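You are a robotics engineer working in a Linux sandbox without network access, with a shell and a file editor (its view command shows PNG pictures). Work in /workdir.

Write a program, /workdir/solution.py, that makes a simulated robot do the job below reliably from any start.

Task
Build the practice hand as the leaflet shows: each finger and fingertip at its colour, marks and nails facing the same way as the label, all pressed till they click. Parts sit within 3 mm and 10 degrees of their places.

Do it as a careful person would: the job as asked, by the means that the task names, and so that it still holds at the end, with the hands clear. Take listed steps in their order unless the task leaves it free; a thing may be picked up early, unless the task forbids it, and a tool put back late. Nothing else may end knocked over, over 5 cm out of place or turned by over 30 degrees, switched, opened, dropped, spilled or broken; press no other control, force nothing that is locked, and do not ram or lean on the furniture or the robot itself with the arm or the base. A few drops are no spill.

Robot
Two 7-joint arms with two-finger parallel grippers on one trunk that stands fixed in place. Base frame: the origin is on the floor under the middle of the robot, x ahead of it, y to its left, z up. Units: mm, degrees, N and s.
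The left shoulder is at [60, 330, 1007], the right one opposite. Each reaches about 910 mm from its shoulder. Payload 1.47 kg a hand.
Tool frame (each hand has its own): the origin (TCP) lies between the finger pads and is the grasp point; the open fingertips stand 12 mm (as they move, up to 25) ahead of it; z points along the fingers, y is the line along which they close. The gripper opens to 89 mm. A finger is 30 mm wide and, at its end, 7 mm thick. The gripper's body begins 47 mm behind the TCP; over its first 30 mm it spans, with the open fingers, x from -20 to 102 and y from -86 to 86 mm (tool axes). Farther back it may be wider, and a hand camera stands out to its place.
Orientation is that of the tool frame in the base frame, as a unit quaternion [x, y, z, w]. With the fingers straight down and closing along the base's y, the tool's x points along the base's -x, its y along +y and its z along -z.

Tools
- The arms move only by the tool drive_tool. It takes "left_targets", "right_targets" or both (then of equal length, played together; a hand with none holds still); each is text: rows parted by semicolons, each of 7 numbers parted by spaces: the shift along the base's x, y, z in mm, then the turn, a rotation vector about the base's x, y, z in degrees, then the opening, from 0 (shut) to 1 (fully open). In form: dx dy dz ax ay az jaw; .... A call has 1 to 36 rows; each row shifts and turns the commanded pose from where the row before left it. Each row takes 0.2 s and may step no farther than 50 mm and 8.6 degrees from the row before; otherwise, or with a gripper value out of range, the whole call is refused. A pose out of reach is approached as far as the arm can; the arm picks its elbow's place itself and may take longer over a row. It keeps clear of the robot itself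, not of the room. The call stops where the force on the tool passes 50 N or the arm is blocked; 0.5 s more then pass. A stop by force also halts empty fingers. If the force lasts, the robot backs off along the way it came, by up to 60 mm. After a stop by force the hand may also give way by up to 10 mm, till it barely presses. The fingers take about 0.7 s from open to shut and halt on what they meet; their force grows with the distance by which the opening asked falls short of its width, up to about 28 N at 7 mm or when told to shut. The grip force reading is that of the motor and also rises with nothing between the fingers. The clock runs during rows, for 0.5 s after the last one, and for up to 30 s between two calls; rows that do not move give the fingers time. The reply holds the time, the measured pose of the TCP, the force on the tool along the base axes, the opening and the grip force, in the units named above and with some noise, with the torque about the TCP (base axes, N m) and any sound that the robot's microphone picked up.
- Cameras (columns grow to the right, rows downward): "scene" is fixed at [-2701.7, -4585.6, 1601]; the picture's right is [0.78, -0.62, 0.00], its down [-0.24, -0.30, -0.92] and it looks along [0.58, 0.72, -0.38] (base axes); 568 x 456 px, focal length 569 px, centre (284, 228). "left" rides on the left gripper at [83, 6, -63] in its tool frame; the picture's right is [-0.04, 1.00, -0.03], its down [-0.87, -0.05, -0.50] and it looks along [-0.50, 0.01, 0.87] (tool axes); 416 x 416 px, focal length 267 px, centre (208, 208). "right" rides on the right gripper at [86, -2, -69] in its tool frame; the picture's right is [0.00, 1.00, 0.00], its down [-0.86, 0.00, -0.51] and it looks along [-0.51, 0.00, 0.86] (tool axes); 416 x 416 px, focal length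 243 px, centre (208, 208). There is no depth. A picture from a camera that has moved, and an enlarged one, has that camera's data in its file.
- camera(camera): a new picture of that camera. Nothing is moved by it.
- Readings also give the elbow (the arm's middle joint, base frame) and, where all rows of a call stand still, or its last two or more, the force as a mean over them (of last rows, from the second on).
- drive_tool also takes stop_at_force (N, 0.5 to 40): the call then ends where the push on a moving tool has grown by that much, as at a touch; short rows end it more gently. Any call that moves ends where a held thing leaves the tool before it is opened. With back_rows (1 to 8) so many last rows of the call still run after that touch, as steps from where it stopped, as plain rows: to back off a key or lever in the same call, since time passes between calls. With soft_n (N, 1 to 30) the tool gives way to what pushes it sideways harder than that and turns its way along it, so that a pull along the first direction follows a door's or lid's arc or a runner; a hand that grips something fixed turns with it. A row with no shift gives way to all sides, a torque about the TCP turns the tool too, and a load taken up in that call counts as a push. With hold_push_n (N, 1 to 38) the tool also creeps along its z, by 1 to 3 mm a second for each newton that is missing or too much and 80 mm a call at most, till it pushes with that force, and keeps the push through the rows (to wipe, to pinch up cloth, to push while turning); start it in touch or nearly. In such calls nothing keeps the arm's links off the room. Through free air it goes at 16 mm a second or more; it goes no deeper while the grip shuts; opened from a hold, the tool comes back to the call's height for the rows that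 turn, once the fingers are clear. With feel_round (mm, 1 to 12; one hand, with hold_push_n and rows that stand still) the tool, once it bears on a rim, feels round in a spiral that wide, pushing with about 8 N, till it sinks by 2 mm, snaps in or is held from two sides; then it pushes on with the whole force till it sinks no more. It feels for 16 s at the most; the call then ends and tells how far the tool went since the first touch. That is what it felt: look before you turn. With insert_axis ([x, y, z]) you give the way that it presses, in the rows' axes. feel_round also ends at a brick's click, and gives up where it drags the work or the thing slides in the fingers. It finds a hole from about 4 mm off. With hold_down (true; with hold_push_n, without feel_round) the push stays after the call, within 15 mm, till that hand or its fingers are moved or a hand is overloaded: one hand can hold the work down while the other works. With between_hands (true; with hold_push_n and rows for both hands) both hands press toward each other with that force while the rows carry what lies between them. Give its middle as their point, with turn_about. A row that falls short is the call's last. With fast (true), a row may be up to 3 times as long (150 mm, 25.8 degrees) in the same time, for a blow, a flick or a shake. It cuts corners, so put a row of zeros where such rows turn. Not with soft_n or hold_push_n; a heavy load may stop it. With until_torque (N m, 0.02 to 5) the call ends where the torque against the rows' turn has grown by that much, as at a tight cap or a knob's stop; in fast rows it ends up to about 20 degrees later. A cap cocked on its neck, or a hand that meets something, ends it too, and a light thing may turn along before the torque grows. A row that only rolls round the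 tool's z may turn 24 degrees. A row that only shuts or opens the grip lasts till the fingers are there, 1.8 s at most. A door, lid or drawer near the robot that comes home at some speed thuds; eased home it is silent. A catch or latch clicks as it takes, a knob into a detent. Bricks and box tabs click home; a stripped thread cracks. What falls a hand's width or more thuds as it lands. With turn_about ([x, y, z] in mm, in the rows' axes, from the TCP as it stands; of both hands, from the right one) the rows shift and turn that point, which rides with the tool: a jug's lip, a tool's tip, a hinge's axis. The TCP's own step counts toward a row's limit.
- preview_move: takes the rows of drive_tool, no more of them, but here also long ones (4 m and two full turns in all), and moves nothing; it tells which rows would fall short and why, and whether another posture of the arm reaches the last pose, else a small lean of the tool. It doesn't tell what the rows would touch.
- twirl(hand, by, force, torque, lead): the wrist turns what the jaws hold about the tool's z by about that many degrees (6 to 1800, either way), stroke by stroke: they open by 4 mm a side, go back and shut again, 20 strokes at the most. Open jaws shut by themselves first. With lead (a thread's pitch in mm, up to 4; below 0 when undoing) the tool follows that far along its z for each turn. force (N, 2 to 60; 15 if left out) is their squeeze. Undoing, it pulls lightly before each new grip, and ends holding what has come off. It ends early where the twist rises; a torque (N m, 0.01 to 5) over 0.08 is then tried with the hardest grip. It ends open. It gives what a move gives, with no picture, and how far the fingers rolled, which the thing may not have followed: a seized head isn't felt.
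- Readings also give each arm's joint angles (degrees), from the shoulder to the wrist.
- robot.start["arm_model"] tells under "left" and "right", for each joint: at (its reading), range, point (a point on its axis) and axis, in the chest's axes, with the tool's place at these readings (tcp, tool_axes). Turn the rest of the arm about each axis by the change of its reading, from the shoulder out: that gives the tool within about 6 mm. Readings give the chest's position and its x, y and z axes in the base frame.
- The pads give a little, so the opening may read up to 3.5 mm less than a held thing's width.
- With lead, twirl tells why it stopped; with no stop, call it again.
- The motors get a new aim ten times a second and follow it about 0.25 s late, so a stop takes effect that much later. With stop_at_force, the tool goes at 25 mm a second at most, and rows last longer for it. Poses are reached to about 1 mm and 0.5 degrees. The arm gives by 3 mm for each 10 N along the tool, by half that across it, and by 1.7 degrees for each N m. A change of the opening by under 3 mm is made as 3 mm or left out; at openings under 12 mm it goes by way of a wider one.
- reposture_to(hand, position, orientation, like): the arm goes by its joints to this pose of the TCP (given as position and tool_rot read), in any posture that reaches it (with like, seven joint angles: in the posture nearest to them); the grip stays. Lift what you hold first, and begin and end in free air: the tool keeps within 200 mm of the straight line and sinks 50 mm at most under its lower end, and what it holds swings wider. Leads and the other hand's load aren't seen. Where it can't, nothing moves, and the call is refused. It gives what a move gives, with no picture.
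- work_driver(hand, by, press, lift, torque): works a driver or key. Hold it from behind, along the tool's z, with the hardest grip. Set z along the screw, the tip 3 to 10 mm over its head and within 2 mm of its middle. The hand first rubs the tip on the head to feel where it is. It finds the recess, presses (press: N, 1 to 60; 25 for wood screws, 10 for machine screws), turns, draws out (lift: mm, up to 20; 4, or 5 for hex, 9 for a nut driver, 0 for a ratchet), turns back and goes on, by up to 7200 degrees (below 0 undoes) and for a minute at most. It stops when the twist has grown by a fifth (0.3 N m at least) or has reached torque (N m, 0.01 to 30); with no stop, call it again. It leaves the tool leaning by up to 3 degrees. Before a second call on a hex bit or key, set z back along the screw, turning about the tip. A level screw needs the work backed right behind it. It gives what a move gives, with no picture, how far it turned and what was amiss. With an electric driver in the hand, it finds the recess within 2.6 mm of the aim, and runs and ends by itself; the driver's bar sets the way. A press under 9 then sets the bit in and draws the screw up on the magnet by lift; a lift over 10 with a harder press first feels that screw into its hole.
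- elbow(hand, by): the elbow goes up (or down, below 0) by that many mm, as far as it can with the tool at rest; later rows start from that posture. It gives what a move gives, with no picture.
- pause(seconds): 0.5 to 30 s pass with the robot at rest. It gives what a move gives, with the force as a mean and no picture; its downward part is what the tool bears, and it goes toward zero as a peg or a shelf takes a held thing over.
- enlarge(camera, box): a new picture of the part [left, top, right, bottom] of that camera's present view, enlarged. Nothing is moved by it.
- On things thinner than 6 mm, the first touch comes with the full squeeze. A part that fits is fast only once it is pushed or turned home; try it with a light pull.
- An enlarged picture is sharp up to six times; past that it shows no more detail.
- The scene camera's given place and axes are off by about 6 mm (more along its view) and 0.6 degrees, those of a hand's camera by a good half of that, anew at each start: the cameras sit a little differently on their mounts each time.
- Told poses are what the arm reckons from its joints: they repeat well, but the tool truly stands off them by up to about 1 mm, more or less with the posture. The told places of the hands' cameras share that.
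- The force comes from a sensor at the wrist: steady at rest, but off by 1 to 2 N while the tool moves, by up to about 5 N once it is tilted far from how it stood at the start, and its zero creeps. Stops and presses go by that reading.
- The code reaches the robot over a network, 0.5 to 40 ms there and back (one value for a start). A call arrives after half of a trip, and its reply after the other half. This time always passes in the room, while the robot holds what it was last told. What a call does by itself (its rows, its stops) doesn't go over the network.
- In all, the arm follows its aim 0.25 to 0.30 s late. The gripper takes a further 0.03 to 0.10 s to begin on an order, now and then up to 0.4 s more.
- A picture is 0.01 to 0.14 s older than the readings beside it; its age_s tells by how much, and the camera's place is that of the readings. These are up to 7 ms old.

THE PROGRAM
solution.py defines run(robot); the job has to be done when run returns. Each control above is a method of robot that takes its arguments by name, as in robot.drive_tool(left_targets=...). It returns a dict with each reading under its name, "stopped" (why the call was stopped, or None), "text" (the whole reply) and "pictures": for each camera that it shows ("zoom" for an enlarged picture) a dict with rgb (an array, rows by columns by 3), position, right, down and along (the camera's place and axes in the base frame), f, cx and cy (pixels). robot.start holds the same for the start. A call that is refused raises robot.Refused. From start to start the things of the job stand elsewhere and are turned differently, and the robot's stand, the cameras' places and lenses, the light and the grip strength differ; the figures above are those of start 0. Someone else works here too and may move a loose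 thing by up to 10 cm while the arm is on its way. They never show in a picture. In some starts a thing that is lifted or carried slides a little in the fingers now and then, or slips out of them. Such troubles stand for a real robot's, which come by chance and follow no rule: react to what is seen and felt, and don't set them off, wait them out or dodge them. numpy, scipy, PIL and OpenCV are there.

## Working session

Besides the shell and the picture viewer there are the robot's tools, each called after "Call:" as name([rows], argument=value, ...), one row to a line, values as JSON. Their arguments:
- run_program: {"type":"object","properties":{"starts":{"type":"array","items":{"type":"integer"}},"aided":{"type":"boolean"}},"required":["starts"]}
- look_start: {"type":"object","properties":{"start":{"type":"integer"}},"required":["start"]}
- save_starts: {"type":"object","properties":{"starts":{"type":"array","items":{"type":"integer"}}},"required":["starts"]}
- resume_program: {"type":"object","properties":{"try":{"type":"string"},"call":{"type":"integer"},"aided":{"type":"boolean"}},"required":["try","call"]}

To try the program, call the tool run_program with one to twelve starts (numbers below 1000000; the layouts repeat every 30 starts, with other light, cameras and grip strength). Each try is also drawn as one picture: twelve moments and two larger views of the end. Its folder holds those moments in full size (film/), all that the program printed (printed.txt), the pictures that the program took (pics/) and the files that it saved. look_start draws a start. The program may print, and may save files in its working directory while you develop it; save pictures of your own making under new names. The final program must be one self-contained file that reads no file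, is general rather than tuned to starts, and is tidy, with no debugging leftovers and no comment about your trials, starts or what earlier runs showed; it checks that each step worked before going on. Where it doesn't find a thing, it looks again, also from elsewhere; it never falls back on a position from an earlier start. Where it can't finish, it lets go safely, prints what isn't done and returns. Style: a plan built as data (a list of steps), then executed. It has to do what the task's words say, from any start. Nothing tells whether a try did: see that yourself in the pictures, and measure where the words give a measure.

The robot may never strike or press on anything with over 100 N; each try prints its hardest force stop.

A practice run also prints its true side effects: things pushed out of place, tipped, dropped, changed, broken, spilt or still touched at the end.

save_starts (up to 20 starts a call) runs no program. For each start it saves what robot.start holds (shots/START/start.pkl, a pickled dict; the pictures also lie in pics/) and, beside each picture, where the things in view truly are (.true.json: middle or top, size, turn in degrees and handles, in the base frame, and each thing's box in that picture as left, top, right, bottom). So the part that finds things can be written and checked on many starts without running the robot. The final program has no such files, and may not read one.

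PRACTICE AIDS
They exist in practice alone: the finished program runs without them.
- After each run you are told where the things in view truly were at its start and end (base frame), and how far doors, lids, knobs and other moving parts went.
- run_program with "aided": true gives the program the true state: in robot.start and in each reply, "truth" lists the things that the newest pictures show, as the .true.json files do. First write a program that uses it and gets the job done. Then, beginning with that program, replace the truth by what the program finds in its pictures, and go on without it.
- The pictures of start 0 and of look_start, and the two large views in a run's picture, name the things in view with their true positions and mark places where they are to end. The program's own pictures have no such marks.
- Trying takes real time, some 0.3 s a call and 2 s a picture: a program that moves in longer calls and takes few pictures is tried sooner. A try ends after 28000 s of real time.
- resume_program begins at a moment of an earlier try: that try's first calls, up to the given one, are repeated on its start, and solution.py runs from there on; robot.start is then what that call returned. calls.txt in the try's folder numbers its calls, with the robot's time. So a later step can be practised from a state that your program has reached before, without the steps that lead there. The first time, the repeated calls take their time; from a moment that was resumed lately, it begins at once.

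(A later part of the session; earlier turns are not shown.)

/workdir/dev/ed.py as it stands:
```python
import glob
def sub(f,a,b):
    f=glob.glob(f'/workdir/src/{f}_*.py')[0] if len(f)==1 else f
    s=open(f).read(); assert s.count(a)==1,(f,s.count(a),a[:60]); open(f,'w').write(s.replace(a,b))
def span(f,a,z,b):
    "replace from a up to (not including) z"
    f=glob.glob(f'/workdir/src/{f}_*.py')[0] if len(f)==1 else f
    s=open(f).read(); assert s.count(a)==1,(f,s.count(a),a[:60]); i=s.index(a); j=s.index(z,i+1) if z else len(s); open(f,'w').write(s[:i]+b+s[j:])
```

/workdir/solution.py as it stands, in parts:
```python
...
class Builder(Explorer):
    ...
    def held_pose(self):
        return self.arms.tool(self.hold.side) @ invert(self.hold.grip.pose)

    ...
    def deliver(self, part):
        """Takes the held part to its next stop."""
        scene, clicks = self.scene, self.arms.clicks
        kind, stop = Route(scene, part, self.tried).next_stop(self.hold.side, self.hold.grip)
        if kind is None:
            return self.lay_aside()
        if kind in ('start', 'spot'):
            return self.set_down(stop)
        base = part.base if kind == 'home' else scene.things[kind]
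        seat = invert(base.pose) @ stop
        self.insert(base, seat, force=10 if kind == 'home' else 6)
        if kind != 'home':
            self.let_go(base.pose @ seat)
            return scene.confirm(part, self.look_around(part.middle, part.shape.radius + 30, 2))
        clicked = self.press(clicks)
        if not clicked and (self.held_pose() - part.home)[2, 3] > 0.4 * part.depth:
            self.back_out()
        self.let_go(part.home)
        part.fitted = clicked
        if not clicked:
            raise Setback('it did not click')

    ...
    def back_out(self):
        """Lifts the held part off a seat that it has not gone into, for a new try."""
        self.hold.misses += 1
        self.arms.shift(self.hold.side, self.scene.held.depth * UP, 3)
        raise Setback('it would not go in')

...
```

```bash
cd /workdir && cat src/k_arms.py src/l_look.py; cat dev/mk.sh dev/rs.sh dev/lg.sh
```

```text
# ---------------------------------------------------------------- driving the arms

MOST_ROWS = 36
DOWNWARD = [0, 0, -1]


class Setback(Exception):
    """Something went otherwise than planned; a new look and a new try may mend it."""


class Lost(Exception):
    """The job cannot go on."""


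class Arms:
    """The robot's controls, in terms of poses."""

    def __init__(self, robot):
        self.robot, self.reading = robot, robot.start
        self.jaw = {side: self.opening(side) for side in SIDES}
        self.lens = {side: View(robot.start['pictures'][side]) for side in SIDES}
        self.mount = {side: invert(self.tool(side)) @ self.lens[side].told for side in SIDES}
        self.correction = dict.fromkeys(SIDES, np.eye(4))
        self.aim = {side: self.tool(side) for side in SIDES}
        self.clicks, self.knocks, self.pushing = 0, 0, False

    def tool(self, side):
        return pose(self.reading[f'{side}_position'], Rotation.from_quat(self.reading[f'{side}_tool_rot']).as_matrix())

    def opening(self, side):
        return self.reading[f'{side}_opening']

    def weight(self, side):
        return -self.reading[f'{side}_wrist_force'][2]

    def commanded(self, side):
        """The pose from which the next rows count. The tool comes to rest a little off it."""
        aim, tool = self.aim[side], self.tool(side)
        return halfway(aim, tool) if max(apart(aim, tool)) < 1.3 else tool

    def drive(self, side, poses=(), still=2, **options):
        """Runs through the poses, a row each, and then stands still for some rows. Tells why it stopped, if it did."""
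        poses = list(poses)
        poses += [poses[-1] if poses else self.commanded(side)] * still
        while poses:
            track = np.array([self.commanded(side)] + poses)
            turns = rotvec(track[1:, :3, :3] @ track[:-1, :3, :3].swapaxes(1, 2))
            rows = np.column_stack([np.diff(track[:, :3, 3], axis=0), turns])
            parts = np.maximum(norm(rows[:, :3]) / 49, norm(turns) / 8.5).astype(int) + 1
            if parts.max() > 3:
                return 'off its way'
            count = np.searchsorted(parts.cumsum(), MOST_ROWS, 'right')
            rows = np.repeat((rows / parts[:, None])[:count], parts[:count], 0)
            text = ';'.join(' '.join(f'{value:.3f}' for value in (*row, self.jaw[side] / FULL_OPENING)) for row in rows)
            self.reading = self.robot.drive_tool(**{f'{side}_targets': text}, **options)
            self.aim[side], self.pushing = track[count], 'hold_push_n' in options
            self.clicks += any('heard' in line and 'snap' in line for line in self.reading['text'].splitlines())
            self.knocks += any(word in str(self.reading['stopped']) for word in ('its limit', 'blocked'))
            if self.reading['stopped'] or 'out of reach' in self.reading['text']:
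                return self.reading['stopped'] or 'out of reach'
            del poses[:count]

    def bear_down(self, side, force, soft):
        """Pushes down with that force, giving way to any sideways push that is more than soft."""
        self.drive(side, still=13, hold_push_n=force, soft_n=soft, insert_axis=DOWNWARD)

    def slide(self, side, goal, step, **options):
        return self.drive(side, glide(side, self.tool(side), goal, step), **options)

    def shift(self, side, by, step, **options):
        return self.slide(side, shifted(self.tool(side), by), step, **options)

    def set_jaw(self, side, opening):
        # A push lasts beyond its call, and would throw the hand down as the pads let go.
        if self.pushing:
            self.bear_down(side, 3, soft=2)
        self.jaw[side] = min(opening, FULL_OPENING)
        self.drive(side, still=3)
        return self.opening(side)

    def joints(self, side):
        return np.array(self.reading[f'{side}_joint angles'])

    def wound_up(self, side):
        """Whether the arm is far from its usual posture, or where it may flip into another one."""
        joints, usual = self.joints(side), posture(side, self.tool(side)).joints[0]
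        return abs(usual - joints).max() > 45 or wrist_tipping(joints) or joints[3] < STRAIGHT_ELBOW

    def turned_over(self, side):
        """Whether the shoulder has turned over, which takes a wide swing to undo."""
        return abs(self.joints(side)[2]) > 90

    def reposture(self, side, T, joints):
        """Takes the arm by its joints to that pose and posture. Tells whether it went."""
        with suppress(self.robot.Refused):
            self.reading = self.robot.reposture_to(hand=side, position=T[:3, 3].tolist(), like=joints.tolist(),
                                                   orientation=Rotation.from_matrix(T[:3, :3]).as_quat().tolist())
            return not self.reading['stopped']
        return False

    def aimed(self, side, target, distance, azimuth, tilt, yaw):
        """The tool's pose from which its camera has the target in the open part of its picture."""
        sight = heading(azimuth) * np.sin(np.radians(tilt)) - UP * np.cos(np.radians(tilt))
        R = axes(sight, heading(yaw)) @ axes(self.mount[side][:3, :3] @ (0, -0.21, 1), EX).T
        return pose(target - sight * distance - R @ self.mount[side][:3, 3], R)

    def picture(self, side, points=None):
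        """A view from that hand's camera, enlarged to these points if any are given."""
        lens = self.lens[side]
        lens.camera = self.tool(side) @ self.mount[side] @ self.correction[side]
        at = np.array([(0, 0), lens.size]) if points is None else np.clip(lens.project(points), 0, lens.size)
        half = int(np.clip(np.ptp(at, axis=0).max(), lens.size[0] / 6, lens.size[0]) / 2)
        middle = np.clip((at.min(0) + at.max(0)) / 2, half, lens.size - half).astype(int)
        reply = self.robot.enlarge(camera=side, box=np.append(middle - half, middle + half).tolist())
        picture = reply['pictures']['zoom']
        return View(picture, side, camera_pose(picture) @ invert(self.mount[side]), self.opening(side), self.correction[side])


# ---------------------------------------------------------------- getting about and looking

MOST_KNOCKS = 3
# The usual height of a table, to aim the first looks at. They measure the true one.
ROUGH_TABLE = 760
PARKED = {side: pose((330, 420 * np.sign(SHOULDER[side][1]), 1120), TOOL_DOWN) for side in SIDES}
# Views over all that the arms reach: x and y looked at, distance, bearing and tilt of the look, yaw of the tool.
LOOKOUTS = {'left': [(660, 40, 440, -45, 18, 45), (620, 200, 440, -100, 12, -95),
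                     (680, 330, 450, 60, 20, 0), (660, 400, 440, 0, 10, 70)],
            'right': [(660, -300, 350, 60, 18, 0), (680, -130, 350, -60, 18, 75),
                      (660, -20, 350, 45, 18, -60), (640, -220, 350, 0, 5, -30)]}


@dataclass
class Hold:
    """A part in a hand, how far it may have slid across its axis, and how often it has failed to go in."""
    side: str
    grip: Grip
    slack: float = 1
    misses: int = 0


def around(centre, radius):
    return centre + radius * unit(lattice(*[(-1, 0, 1)] * 3))


class Explorer:
    """Moves one arm at a time clear of everything, and keeps the scene up to date."""

    def __init__(self, robot):
        self.arms = Arms(robot)
        self.scene = self.hold = self.busy = self.goal = None
        self.white = {}

    def survey(self):
        """Looks over the table with both cameras, corrects their seats, and maps what is there."""
        arms, views = self.arms, []
        for side in SIDES:
            arms.jaw[side] = FULL_OPENING
            arms.shift(side, (PARKED[side] - arms.tool(side))[2, 3] * UP, 40)
            arms.reposture(side, PARKED[side], posture(side, PARKED[side]).joints[0])
            arms.slide(side, PARKED[side], 40)
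        for side in SIDES:
            own = []
            for x, y, *look in LOOKOUTS[side]:
                arms.slide(side, within_reach(side, arms.aimed(side, np.array([x, y, ROUGH_TABLE]), *look)), 40)
                own.append(arms.picture(side))
            arms.slide(side, PARKED[side], 40)
            self.white[side] = table_colour(own, ROUGH_TABLE)
            views += [classified(view, self.white[side], ROUGH_TABLE) for view in own]
        arms.correction, table = calibrate(views, ROUGH_TABLE)
        self.scene = Scene(table)
        self.scene.take_in(views)

    def load(self, side):
        """Points on what that hand holds, in the tool's frame."""
        if self.hold and self.hold.side == side:
            return place(invert(self.hold.grip.pose), self.scene.held.shape.corners[::7, 0])
        return np.zeros((1, 3))

    def bulk(self, side, opening=None):
        """The openings between which the hand moves if it is to take on that one, and its load."""
        now = self.arms.opening(side)
        return sorted([now, now if opening is None else opening]), self.load(side)

    def travel(self, side, goal, opening=None, room=None):
        """Takes the tool over everything to that pose, once the other arm is out of the way. The pads move only up there."""
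        arms, room = self.arms, room or Room(self.scene.relief())
        if self.busy == OTHER[side]:
            self.travel(self.busy, PARKED[self.busy], room=room)
        self.busy = side
        self.goal = goal = within_reach(side, goal)
        if np.any(np.greater(apart(arms.tool(side), goal), (90, 15))):
            self.unwind(room)
        start, (openings, load) = arms.tool(side), self.bulk(side, opening)
        way, stopped = [start], None
        if norm((goal - start)[:2, 3]) > 10 or apart(start, goal)[1] > 10 or np.ptp(openings) > 3:
            stops = [start, goal], [start, drawn_in(side, start), drawn_in(side, goal), goal]
            ways = [room.way(side, poses, openings, load) for poses in stops]
            way = max(ways, key=lambda way: min(posture(side, way).ease().min(), -3))
        over_start, over_goal = (shifted(end, (over - end)[2, 3] * UP) for end, over in ((start, way[0]), (goal, way[-1])))
        if over_start[2, 3] > start[2, 3] + 2:
            stopped = arms.slide(side, over_start, 20, still=0)
        if not stopped:
            if np.ptp(openings) > 3:
                arms.set_jaw(side, opening)
            across = [T for A, B in pairwise([way[0], *way]) for T in glide(side, A, B, 30)]
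            stopped = arms.drive(side, [*across, way[-1], *glide(side, over_goal, goal, 10)])
        if arms.knocks > MOST_KNOCKS:
            raise Lost('the arm keeps meeting things that the cameras did not show')
        self.check_hold()
        if stopped or max(apart(arms.tool(side), goal)) > 12:
            raise Setback(f'the {side} arm did not get there ({stopped})')

    def unwind(self, room):
        """Where the busy arm is wound up: raises it till there is a clear way into its usual posture, and takes it there."""
        arms, side = self.arms, self.busy
        if not arms.wound_up(side):
            return
        lack = 30 - room.spare(side, arms.tool(side)[None], *self.bulk(side))[0]
        for _ in range(4):
            if lack > 5:
                arms.shift(side, lack * UP, 15)
            legs, spare = self.unwinding(room)
            if spare > 5:
                break
            lack = min(25 - spare, 60)
        for T, leg in zip(arm_at(side, legs)[0], legs):
            if not arms.reposture(side, T, leg):
                break

    def unwinding(self, room):
        """The legs of the lowest clear way into the usual posture, or else of the clearest one, and the room to spare on it."""
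        side, joints, ways = self.busy, self.arms.joints(self.busy), []
        for goal in shifted(drawn_in(side, self.arms.tool(side)), lattice([0], [0], (0, 30, 60, 100, 160, 260))):
            legs = joint_legs(side, joints, within_reach(side, goal))
            tools, forearm = arm_at(side, np.linspace(legs[:-1], legs[1:], 5)[1:])
            ways.append((legs[1:], room.spare(side, tools, *self.bulk(side), forearm).min()))
        return max(ways, key=lambda way: min(way[1], 14))

    def check_hold(self):
        if self.hold and self.arms.opening(self.hold.side) < self.hold.grip.width - 6:
            raise Setback(f'the {self.scene.held.name} is no longer in the grip')

    def look(self, side, points):
        view = classified(self.arms.picture(side, points), self.white[side], self.scene.table)
        if self.hold:
            view.load = [replace(self.scene.held, pose=view.tool @ invert(self.hold.grip.pose))]
        return view

    def look_around(self, centre, radius, count, tilt=27):
        """Views of a place from several sides."""
        side = min(SIDES, key=lambda side: norm(centre - SHOULDER[side]) - 60 * (side == self.busy))
        if self.hold:
            side = self.hold.side
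        azimuth, yaw, distance = lattice(range(0, 360, 20), range(0, 360, 20), (280, 360, 440)).T
        tools, room = self.arms.aimed(side, centre, distance[:, None], azimuth, tilt, yaw), Room(self.scene.relief())
        eyes = point(tools, self.arms.mount[side][:3, 3])
        sights = eyes[:, None] + (centre - eyes)[:, None] * np.linspace(0, 0.6, 25)[:, None]
        clear = np.min([posture(side, tools).ease(), room.headroom(tools, FULL_OPENING, FULL_OPENING, 11) - 25,
                        room.arm_headroom(side, tools), room.clearance(tools, self.load(side), 14) - 20], 0)
        if clear.max() < -15:
            raise Setback('there is no room to look there')
        cost = 10 * np.maximum(-np.minimum(clear, room.above(sights, 14)), 0) + np.where(clear < -15, np.inf, 0)
        # A held part is kept over the table, which catches it if it slips.
        cost += 5 * bool(self.hold) * np.maximum(40 - self.scene.inland[cells(tools[:, :3, 3])], 0)
        cost, views = cost + norm(lean_and_yaw(tools)[0]) + distance / 3 + RANDOM.uniform(0, 8, len(tools)), []
        for _ in range(count):
            k = np.argmin(cost + abs(twist(side, tools) - twist(side, self.arms.tool(side))) / 5)
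            self.travel(side, tools[k], None if self.hold else FULL_OPENING, room)
            views.append(self.look(side, around(centre, radius)))
            cost += 2 * np.maximum(100 - abs((azimuth - azimuth[k] + 180) % 360 - 180), 0)
        return views

    def review(self, centre):
        """Looks afresh at all that lies around a point."""
        scene, views = self.scene, self.look_around(centre, 170, 4)
        for thing in scene.known():
            if (thing.flat or not thing.fitted) and norm((thing.middle - centre)[:2]) < (170 if thing.flat else 90):
                scene.locate(scene.whole(thing), views, thing.middle)
        for view in views:
            scene.carve(view)

    def look_for(self, thing, centre):
        spot = np.append(centre[:2], self.scene.table)
        return self.scene.locate(thing, self.look_around(spot, 110 + thing.shape.radius, 3), spot)

    def hunt(self, thing, centre):
        """Looks for a thing around a point, once more after a look at its neighbours, and then all over the table."""
        scene, centre = self.scene, np.append(centre[:2], self.scene.table)
        spots = zone_grid(150, scene.table).reshape(-1, 3)
        spots = sorted(spots[scene.at_hand(spots)], key=lambda spot: norm(spot - centre))
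        for count, spot in enumerate([centre, centre, *spots]):
            with suppress(Setback):
                if count == 1:
                    self.review(centre)
                if self.look_for(thing, spot):
                    return
        raise Lost(f'the {thing.name} is nowhere to be seen')

    def find_parts(self):
        """Finds the big things that the survey missed, and then the small parts from close by."""
        scene = self.scene
        rack = scene.things['rack']
        for thing in rack, scene.things['stand'], scene.things['palm']:
            if thing.pose is None:
                self.hunt(thing, np.append(ZONE.mean(0), scene.table))
        views = [view for x in (-105, 105) for view in self.look_around(point(rack.pose, (x, 0, 0)), 155, 3)]
        parts = [thing for thing in scene.things.values() if thing.round]
        for part in parts + parts:
            scene.find(part, views)
        scene.confirm(rack, views)
        for part in parts:
            if part.pose is None:
                with suppress(Lost):
                    self.hunt(part, rack.middle)
        scene.trace_brushes()
#!/bin/bash
cd /workdir; cat src/*.py dev/wrap.py "$@" > solution.py; python3 -m pyflakes solution.py 2>/dev/null | head; python3 -c "import ast;ast.parse(open('/workdir/solution.py').read())"
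#!/bin/bash
# rs.sh run "first part" "more parts"...
r=$1; shift; f="/workdir/runs/$r/s_${1// /_}.pkl"; l=""; for p in "$@"; do l="$l'$p',"; done
cat > /tmp/x_res.py <<F


def run(robot):
    B=restore(robot,'$f')
    try:
        for p in [$l]: B.fit_part(p)
    except Exception: print(traceback.format_exc()[-900:])
    B.review(B.scene.things['rack'].middle)
F
/workdir/dev/mk.sh /workdir/dev/res.py /tmp/x_res.py
#!/bin/bash
# lg.sh run part
d=$(ls -d /workdir/runs/*$1 | tail -1)
sed -n "/PART $2/,/DONE $2/p" $d/log.txt | grep -v "jaw [1-9]" | sed 's/; the commanded pose.*measured one//; s/stopped in row [0-9]* ([a-z]* hand): //; s/{.beyond[^}]*}//; s/  */ /g; s/\[ /[/g' | awk '{k=$3 $4 $5 $7; if($3=="grip" && k==p) next; if($3=="grip") p=k; if($3=="next") p=""; print}' | cut -d' ' -f2- | cut -c1-170
```

```bash
cd /workdir && export OMP_NUM_THREADS=1 && python3 - <<'E'
exec(open('dev/ed.py').read())
sub('m',"""        if not clicked and (self.held_pose() - part.home)[2, 3] > 0.4 * part.depth:
            self.back_out()
""","""        perched = (self.held_pose() - part.home)[2, 3] > 0.4 * part.depth
        if not clicked and perched and (part.round or self.hold.misses < 2):
            self.back_out()
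""")
E
cat src/*.py > solution.py; python3 dev/lint.py solution.py; python3 -m pyflakes solution.py; wc solution.py; rm -rf /tmp/src_066; cp -r src /tmp/src_066; sed -n 1,330p solution.py
```

```text
unused def run
2391 lines 124442 bytes {120: 63, 130: 5, 135: 3, 140: 0}
no doc: ['__init__']
  2391  15220 124442 solution.py
"""Builds the practice hand: palm on the stand, then the fingers, then the fingertips.

The hand cameras find each thing by fitting its shape to the pictures, and map the height of all else on the table.
Each part is then taken home by the cheapest chain of grips, and pressed till it is heard to click.
The steps of the job are listed in PLAN, at the end.

Lengths are in mm, angles in degrees, forces in N. Poses are 4 x 4 matrices.
Every part has its own frame: z runs up along it, and its mark or nail faces -y.
"""
from contextlib import suppress
from copy import copy
from dataclasses import dataclass, replace
from functools import cache
from itertools import combinations, islice, pairwise, product

import cv2
import numpy as np
from scipy import ndimage
from scipy.optimize import least_squares
from scipy.spatial.transform import Rotation

cv2.setNumThreads(1)
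RANDOM = np.random.default_rng(0)


# ---------------------------------------------------------------- geometry

EX, EY, UP = np.eye(3)
TOOL_DOWN = np.diag([1.0, -1.0, -1.0])


def norm(v):
    return np.linalg.norm(v, axis=-1)


def unit(v):
    v = np.asarray(v, float)
    return v / (norm(v)[..., None] + 1e-12)


def heading(degrees):
    a = np.radians(degrees)
    return np.stack([np.cos(a), np.sin(a), np.zeros_like(a)], -1)


def bearing(v):
    return np.degrees(np.arctan2(v[..., 1], v[..., 0]))


def turn(vector):
    """The rotation matrix of a rotation vector given in degrees."""
    return Rotation.from_rotvec(np.asarray(vector, float), degrees=True).as_matrix()


def rotvec(R):
    return Rotation.from_matrix(R).as_rotvec(degrees=True)


def axes(z, x):
    """The frame whose z is given and whose x lies as near to the given one as it can."""
    z = unit(z)
    x = unit(x - z * np.sum(z * x, -1, keepdims=True))
    z = np.broadcast_to(z, x.shape)
    return np.stack([x, np.cross(z, x), z], -1)


def pose(p=(0, 0, 0), R=np.eye(3)):
    p, R = np.asarray(p, float), np.asarray(R, float)
    T = np.zeros(np.broadcast_shapes(p.shape[:-1], R.shape[:-2]) + (4, 4))
    T[..., :3, :3], T[..., :3, 3], T[..., 3, 3] = R, p, 1
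    return T


def spun(degrees, p=(0, 0, 0)):
    """Poses that are turned about z alone."""
    return pose(p, turn(np.asarray(degrees, float)[..., None] * UP))


def invert(T):
    R = np.swapaxes(T[..., :3, :3], -1, -2)
    return pose(-(R @ T[..., :3, 3:])[..., 0], R)


def place(T, points):
    """Points (n, 3) of a frame, carried by its pose or poses."""
    return np.asarray(points, float) @ np.swapaxes(T[..., :3, :3], -1, -2) + T[..., None, :3, 3]


def point(T, p):
    return place(T, [p])[..., 0, :]


def shifted(T, by):
    return pose(T[..., :3, 3] + by, T[..., :3, :3])


def apart(A, B):
    """Distance and angle between two poses."""
    return norm(A[:3, 3] - B[:3, 3]), norm(rotvec(A[:3, :3].T @ B[:3, :3]))


def halfway(A, B):
    return pose((A + B)[:3, 3] / 2, A[:3, :3] @ turn(rotvec(A[:3, :3].T @ B[:3, :3]) / 2))


def lattice(*ranges):
    return np.stack(np.meshgrid(*ranges, indexing='ij'), -1).reshape(-1, len(ranges)).astype(float)


# ---------------------------------------------------------------- the arms

SIDES = ('left', 'right')
OTHER = {'left': 'right', 'right': 'left'}
SHOULDER = {'left': np.array([60.0, 330, 1007]), 'right': np.array([60.0, -330, 1007])}
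MIRROR = {'left': np.array([-1, 1, -1, 1, -1, 1, -1]), 'right': np.ones(7)}
UPPER_ARM, UPPER_BEND = np.hypot(52.5, 293), np.arctan2(52.5, 293)
FOREARM, FORE_BEND = np.hypot(77.5, 342.5), np.arctan2(77.5, 342.5)
STRAIGHT_ELBOW = np.degrees(UPPER_BEND + FORE_BEND)
TOOL_LENGTH, WRIST_OFFSET = 247, 76
JOINT_AXES, JOINT_ZEROS = (UP, EY, UP, EY, -UP, EY, -UP), (0, 0, 0, 180, 0, 0, 0)
LINKS = (0, 0, 0), (0, 0, 0), (52.5, 0, 293), (77.5, 0, 0), (0, 0, -342.5), (WRIST_OFFSET, 0, 0), (0, 0, -TOOL_LENGTH)
# Near the wrist, the forearm bulges away from the trunk.
FOREARM_CORE = np.vstack([lattice([0], [0], range(-240, 1, 60)), [(48, 0, 0), (48, 0, -60), (28, 0, -120)]])
FULL_OPENING = 89


def arm_at(side, joints):
    """The tool's pose, and points along the forearm's core, for a stack of joint angles."""
    frames = [pose(SHOULDER[side])]
    for axis, link, angles in zip(JOINT_AXES, LINKS, (joints.reshape(-1, 7) * MIRROR[side] - JOINT_ZEROS).T):
        frames.append(frames[-1] @ pose(R=turn(angles[:, None] * axis)) @ pose(link))
    forearm = frames[5] @ pose(R=axes(-UP, EY * np.sign(SHOULDER[side][1])))
    return frames[7] @ pose(R=TOOL_DOWN), place(forearm, FOREARM_CORE)


def wrist_tipping(joints):
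    """Whether the wrist is nearly straight or bent back, so that it may flip as the tool turns."""
    return (joints[..., 5] < 20) | (abs(joints[..., 4]) > 100)


@dataclass
class Posture:
    """Elbow-up postures for a stack of tool poses. The forearm is given as points along its core."""
    joints: np.ndarray
    spare: np.ndarray
    twist: np.ndarray
    forearm: np.ndarray

    def ease(self, grace=0):
        """How far each posture is from a stretched arm, a folded one or the last joint's end; below 0 is out."""
        return grace + np.min([self.spare - 2 + 6 * grace, 2 * (160 - abs(self.twist)), 3 * (160 - self.joints[:, 3])], 0)


def posture(side, T):
    """How that arm stands to reach each of these tool poses with its elbow up."""
    T = T.reshape(-1, 4, 4)
    x, z = T[:, :3, 0], T[:, :3, 2]
    flange = T[:, :3, 3] - TOOL_LENGTH * z - SHOULDER[side]
    fore = unit(flange * [1, 1, 0]) - 0.3 * UP
    for _ in range(6):
        outward = unit(fore - z * np.sum(fore * z, 1)[:, None])
        wrist = flange - WRIST_OFFSET * outward
        span = np.clip(norm(wrist), 120, UPPER_ARM + FOREARM - 0.01)
        lean = np.arctan2(norm(wrist[:, :2]), wrist[:, 2])
        upper = lean - UPPER_BEND - np.arccos((UPPER_ARM**2 + span**2 - FOREARM**2) / (2 * UPPER_ARM * span))
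        lower = lean + FORE_BEND + np.arccos((FOREARM**2 + span**2 - UPPER_ARM**2) / (2 * FOREARM * span))
        radial = unit(wrist * [1, 1, 0])
        fore = radial * np.sin(lower)[:, None] + UP * np.cos(lower)[:, None]

    def angle(a, b, about):
        return np.arctan2(np.sum(np.cross(a, b) * about, 1), np.sum(a * b, 1))

    joints = np.stack([np.arctan2(wrist[:, 1], wrist[:, 0]), upper, 0 * upper, lower - upper,
                       angle(np.cross(UP, radial), np.cross(outward, z), fore),
                       np.arccos(np.clip(np.sum(fore * z, 1), -1, 1)), angle(outward, x, z)], 1)
    forearm = pose(wrist + SHOULDER[side], axes(fore, np.cross(outward, z) * np.sign(SHOULDER[side][1])))
    return Posture(np.degrees(joints) * MIRROR[side], UPPER_ARM + FOREARM - norm(wrist), twist(side, T),
                   place(forearm, FOREARM_CORE))


def lean_and_yaw(T):
    """A tool's turn as a yaw about the vertical, followed by a lean from pointing straight down."""
    axis = np.cross(-UP, T[..., :3, 2])
    lean = unit(axis) * np.degrees(np.arctan2(norm(axis), -T[..., 2, 2]))[..., None]
    return lean, bearing((turn(-lean) @ T[..., :3, :3])[..., 0])


def twist(side, T):
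    """The tool's yaw against the arm that reaches out to it."""
    return (lean_and_yaw(T)[1] - bearing(T[..., :3, 3] - SHOULDER[side]) + 180) % 360 - 180


def glide(side, A, B, step):
    """Tool poses along the straight line from A to B, rolling the way that the last joint allows."""
    ends = np.array([A, B])
    lean, yaw = lean_and_yaw(ends)[0], twist(side, ends) + bearing(ends[:, :3, 3] - SHOULDER[side])
    ends = np.column_stack([ends[:, :3, 3], lean, yaw])
    change = ends[1] - ends[0]
    count = np.ceil(max(1, norm(change[:3]) / step, (norm(change[3:6]) + abs(change[6])) / 8.2))
    way = ends[0] + np.arange(1, count + 1)[:, None] / count * change
    return within_reach(side, pose(way[:, :3], turn(way[:, 3:6]) @ turn(way[:, 6:] * UP) @ TOOL_DOWN))


def reach_to(points):
    """How far out from the nearer shoulder these points lie."""
    return np.min([norm((points - shoulder)[..., :2]) for shoulder in SHOULDER.values()], 0)


def within_reach(side, T):
    """These tool poses, where the arm falls short of them leaned back toward the shoulder, and drawn in a little."""
    for _ in range(20):
        lack = np.maximum(2 - posture(side, T).spare, 0).reshape(*T.shape[:-2], 1)
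        if lack.max() < 0.05:
            break
        inward = lack * unit(SHOULDER[side] - point(T, -TOOL_LENGTH * UP))
        lean = np.degrees(0.9 * np.cross(inward, T[..., :3, 2]) / TOOL_LENGTH)
        T = pose(T[..., :3, 3] + inward * [0.1, 0.1, 0], turn(lean) @ T[..., :3, :3])
    return T


def drawn_in(side, T):
    """An easy pose near this one: higher, nearer the shoulder, and with the tool straight down."""
    out = (T[:3, 3] - SHOULDER[side]) * [1, 1, 0]
    yaw = bearing(out) + np.clip(twist(side, T), -140, 140)
    return pose(T[:3, 3] + unit(out) * (np.clip(norm(out), 450, 620) - norm(out)) + 40 * UP, turn(yaw * UP) @ TOOL_DOWN)


def joint_legs(side, joints, goal):
    """Joint angles that lead in short legs from these to the usual posture at that pose.

    Where the joints allow it without a leap, the TCP rises first and then keeps to a level line."""
    start, end = arm_at(side, joints)[0][0], posture(side, goal).joints[0]
    share = np.linspace(0, 1, int(abs(end - joints).max() // 28) + 3)[:, None]
    legs = plain = joints + share * (end - joints)
    line = start[:3, 3] + np.minimum(share * (1, 1, 4), 1) * (goal - start)[:3, 3]
    for _ in range(4):
        at = arm_at(side, legs[:, None] + np.eye(8, 7))[0][:, :3, 3].reshape(-1, 8, 3)
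        legs = legs + ((line - at[:, 7])[:, None] @ np.linalg.pinv(at[:, :7] - at[:, 7:]))[:, 0]
    return legs if abs(np.diff(legs, axis=0)).max() < 42 else plain


# ---------------------------------------------------------------- pictures

def sample(image, at, outside=0.0):
    """The image's values at any array of (column, row) places."""
    flat = np.clip(at.reshape(-1, 2), -9, 9999).astype(np.float32)
    grid = np.concatenate([flat, np.zeros((-len(flat) % 512 or 512, 2), np.float32)]).reshape(-1, 512, 2)
    values = cv2.remap(image, grid, None, cv2.INTER_LINEAR, borderValue=(outside,) * 4)
    return values.reshape((-1,) + image.shape[2:])[:len(flat)].reshape(at.shape[:-1] + image.shape[2:])


def blur(image, sigma):
    return cv2.GaussianBlur(image, (0, 0), sigma)


def camera_pose(picture):
    return pose(picture['position'], axes(np.array(picture['along']), np.array(picture['right'])))


class View:
    """A picture from a hand's camera, how that hand stood, and the load that it held."""

    def __init__(self, picture, side=None, tool=None, opening=None, correction=np.eye(4)):
        self.side, self.tool, self.opening = side, tool, opening
        self.rgb = np.ascontiguousarray(picture['rgb'], np.uint8)
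        self.size = np.array(self.rgb.shape[1::-1])
        self.f, self.centre = picture['f'], np.array([picture['cx'], picture['cy']]) - 0.5
        self.told = camera_pose(picture)
        self.camera = self.told @ correction
        self.share, self.load = None, []

    @property
    def eye(self):
        return self.camera[:3, 3]

    def pixels(self, local):
        return self.centre + self.f * local[..., :2] / np.maximum(local[..., 2:], 1)

    def project(self, points):
        return self.pixels((points - self.eye) @ self.camera[:3, :3])

    def shows(self, points, border=0):
        at = self.project(points)
        return np.all((at > border) & (at < self.size - 1 - border), -1)

    def glimpses(self, middles, radius):
        """Whether some of a ball about each of these points is in the picture."""
        depth = (middles - self.eye) @ self.camera[:3, 2:3]
        return (depth[..., 0] > 20) & self.shows(middles, -0.7 * radius * self.f / np.maximum(depth, 20))

    def sightlines(self, at):
        """Directions through these pixels in the camera's axes, one unit deep."""
        return np.concatenate([(at - self.centre) / self.f, np.ones(at.shape[:-1] + (1,))], -1)

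    def on_level(self, at, z):
        return meet_level(self.camera, self.sightlines(at), z)


def meet_level(camera, sightlines, z):
    rays = (camera[..., :3, :3] @ sightlines[..., None])[..., 0]
    return camera[..., :3, 3] + rays * ((z - camera[..., 2, 3]) / np.minimum(rays[..., 2], -1e-3))[..., None]


# ---------------------------------------------------------------- shapes

COLOURS = ('red', 'yellow', 'teal', 'purple', 'pink')
MATERIALS = COLOURS + ('cream', 'board', 'grey', 'black', 'white', 'hole', 'table', 'glare')


class Shape:
    """Smooth patches of one material each, given as (material, triangles)."""

    def __init__(self, patches):
        self.patches = patches
        self.corners = np.concatenate([triangles for _, triangles in patches])
        self.patch = np.repeat(np.arange(len(patches)), [len(triangles) for _, triangles in patches])
        self.material = np.array([MATERIALS.index(name) for name, _ in patches])[self.patch]
        self.ahead = np.where(self.material == MATERIALS.index('hole'), 1.5, 0)
        self.low, self.high = self.corners.min((0, 1)), self.corners.max((0, 1))
        self.middle, self.radius = (self.low + self.high) / 2, norm(self.high - self.low) / 2


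def oval(z, half_x, half_y, corner, x=0, y=0, steps=7):
    """A level rectangle with rounded corners."""
    corner = min(corner, half_x, half_y)
    quarters = [corner * heading(np.linspace(0, 90, steps) + 90 * k) + [sx * (half_x - corner), sy * (half_y - corner), 0]
                for k, (sx, sy) in enumerate([(1, 1), (-1, 1), (-1, -1), (1, -1)])]
    return np.concatenate(quarters) + [x, y, z]
python3.13: No module named pyflakes
```

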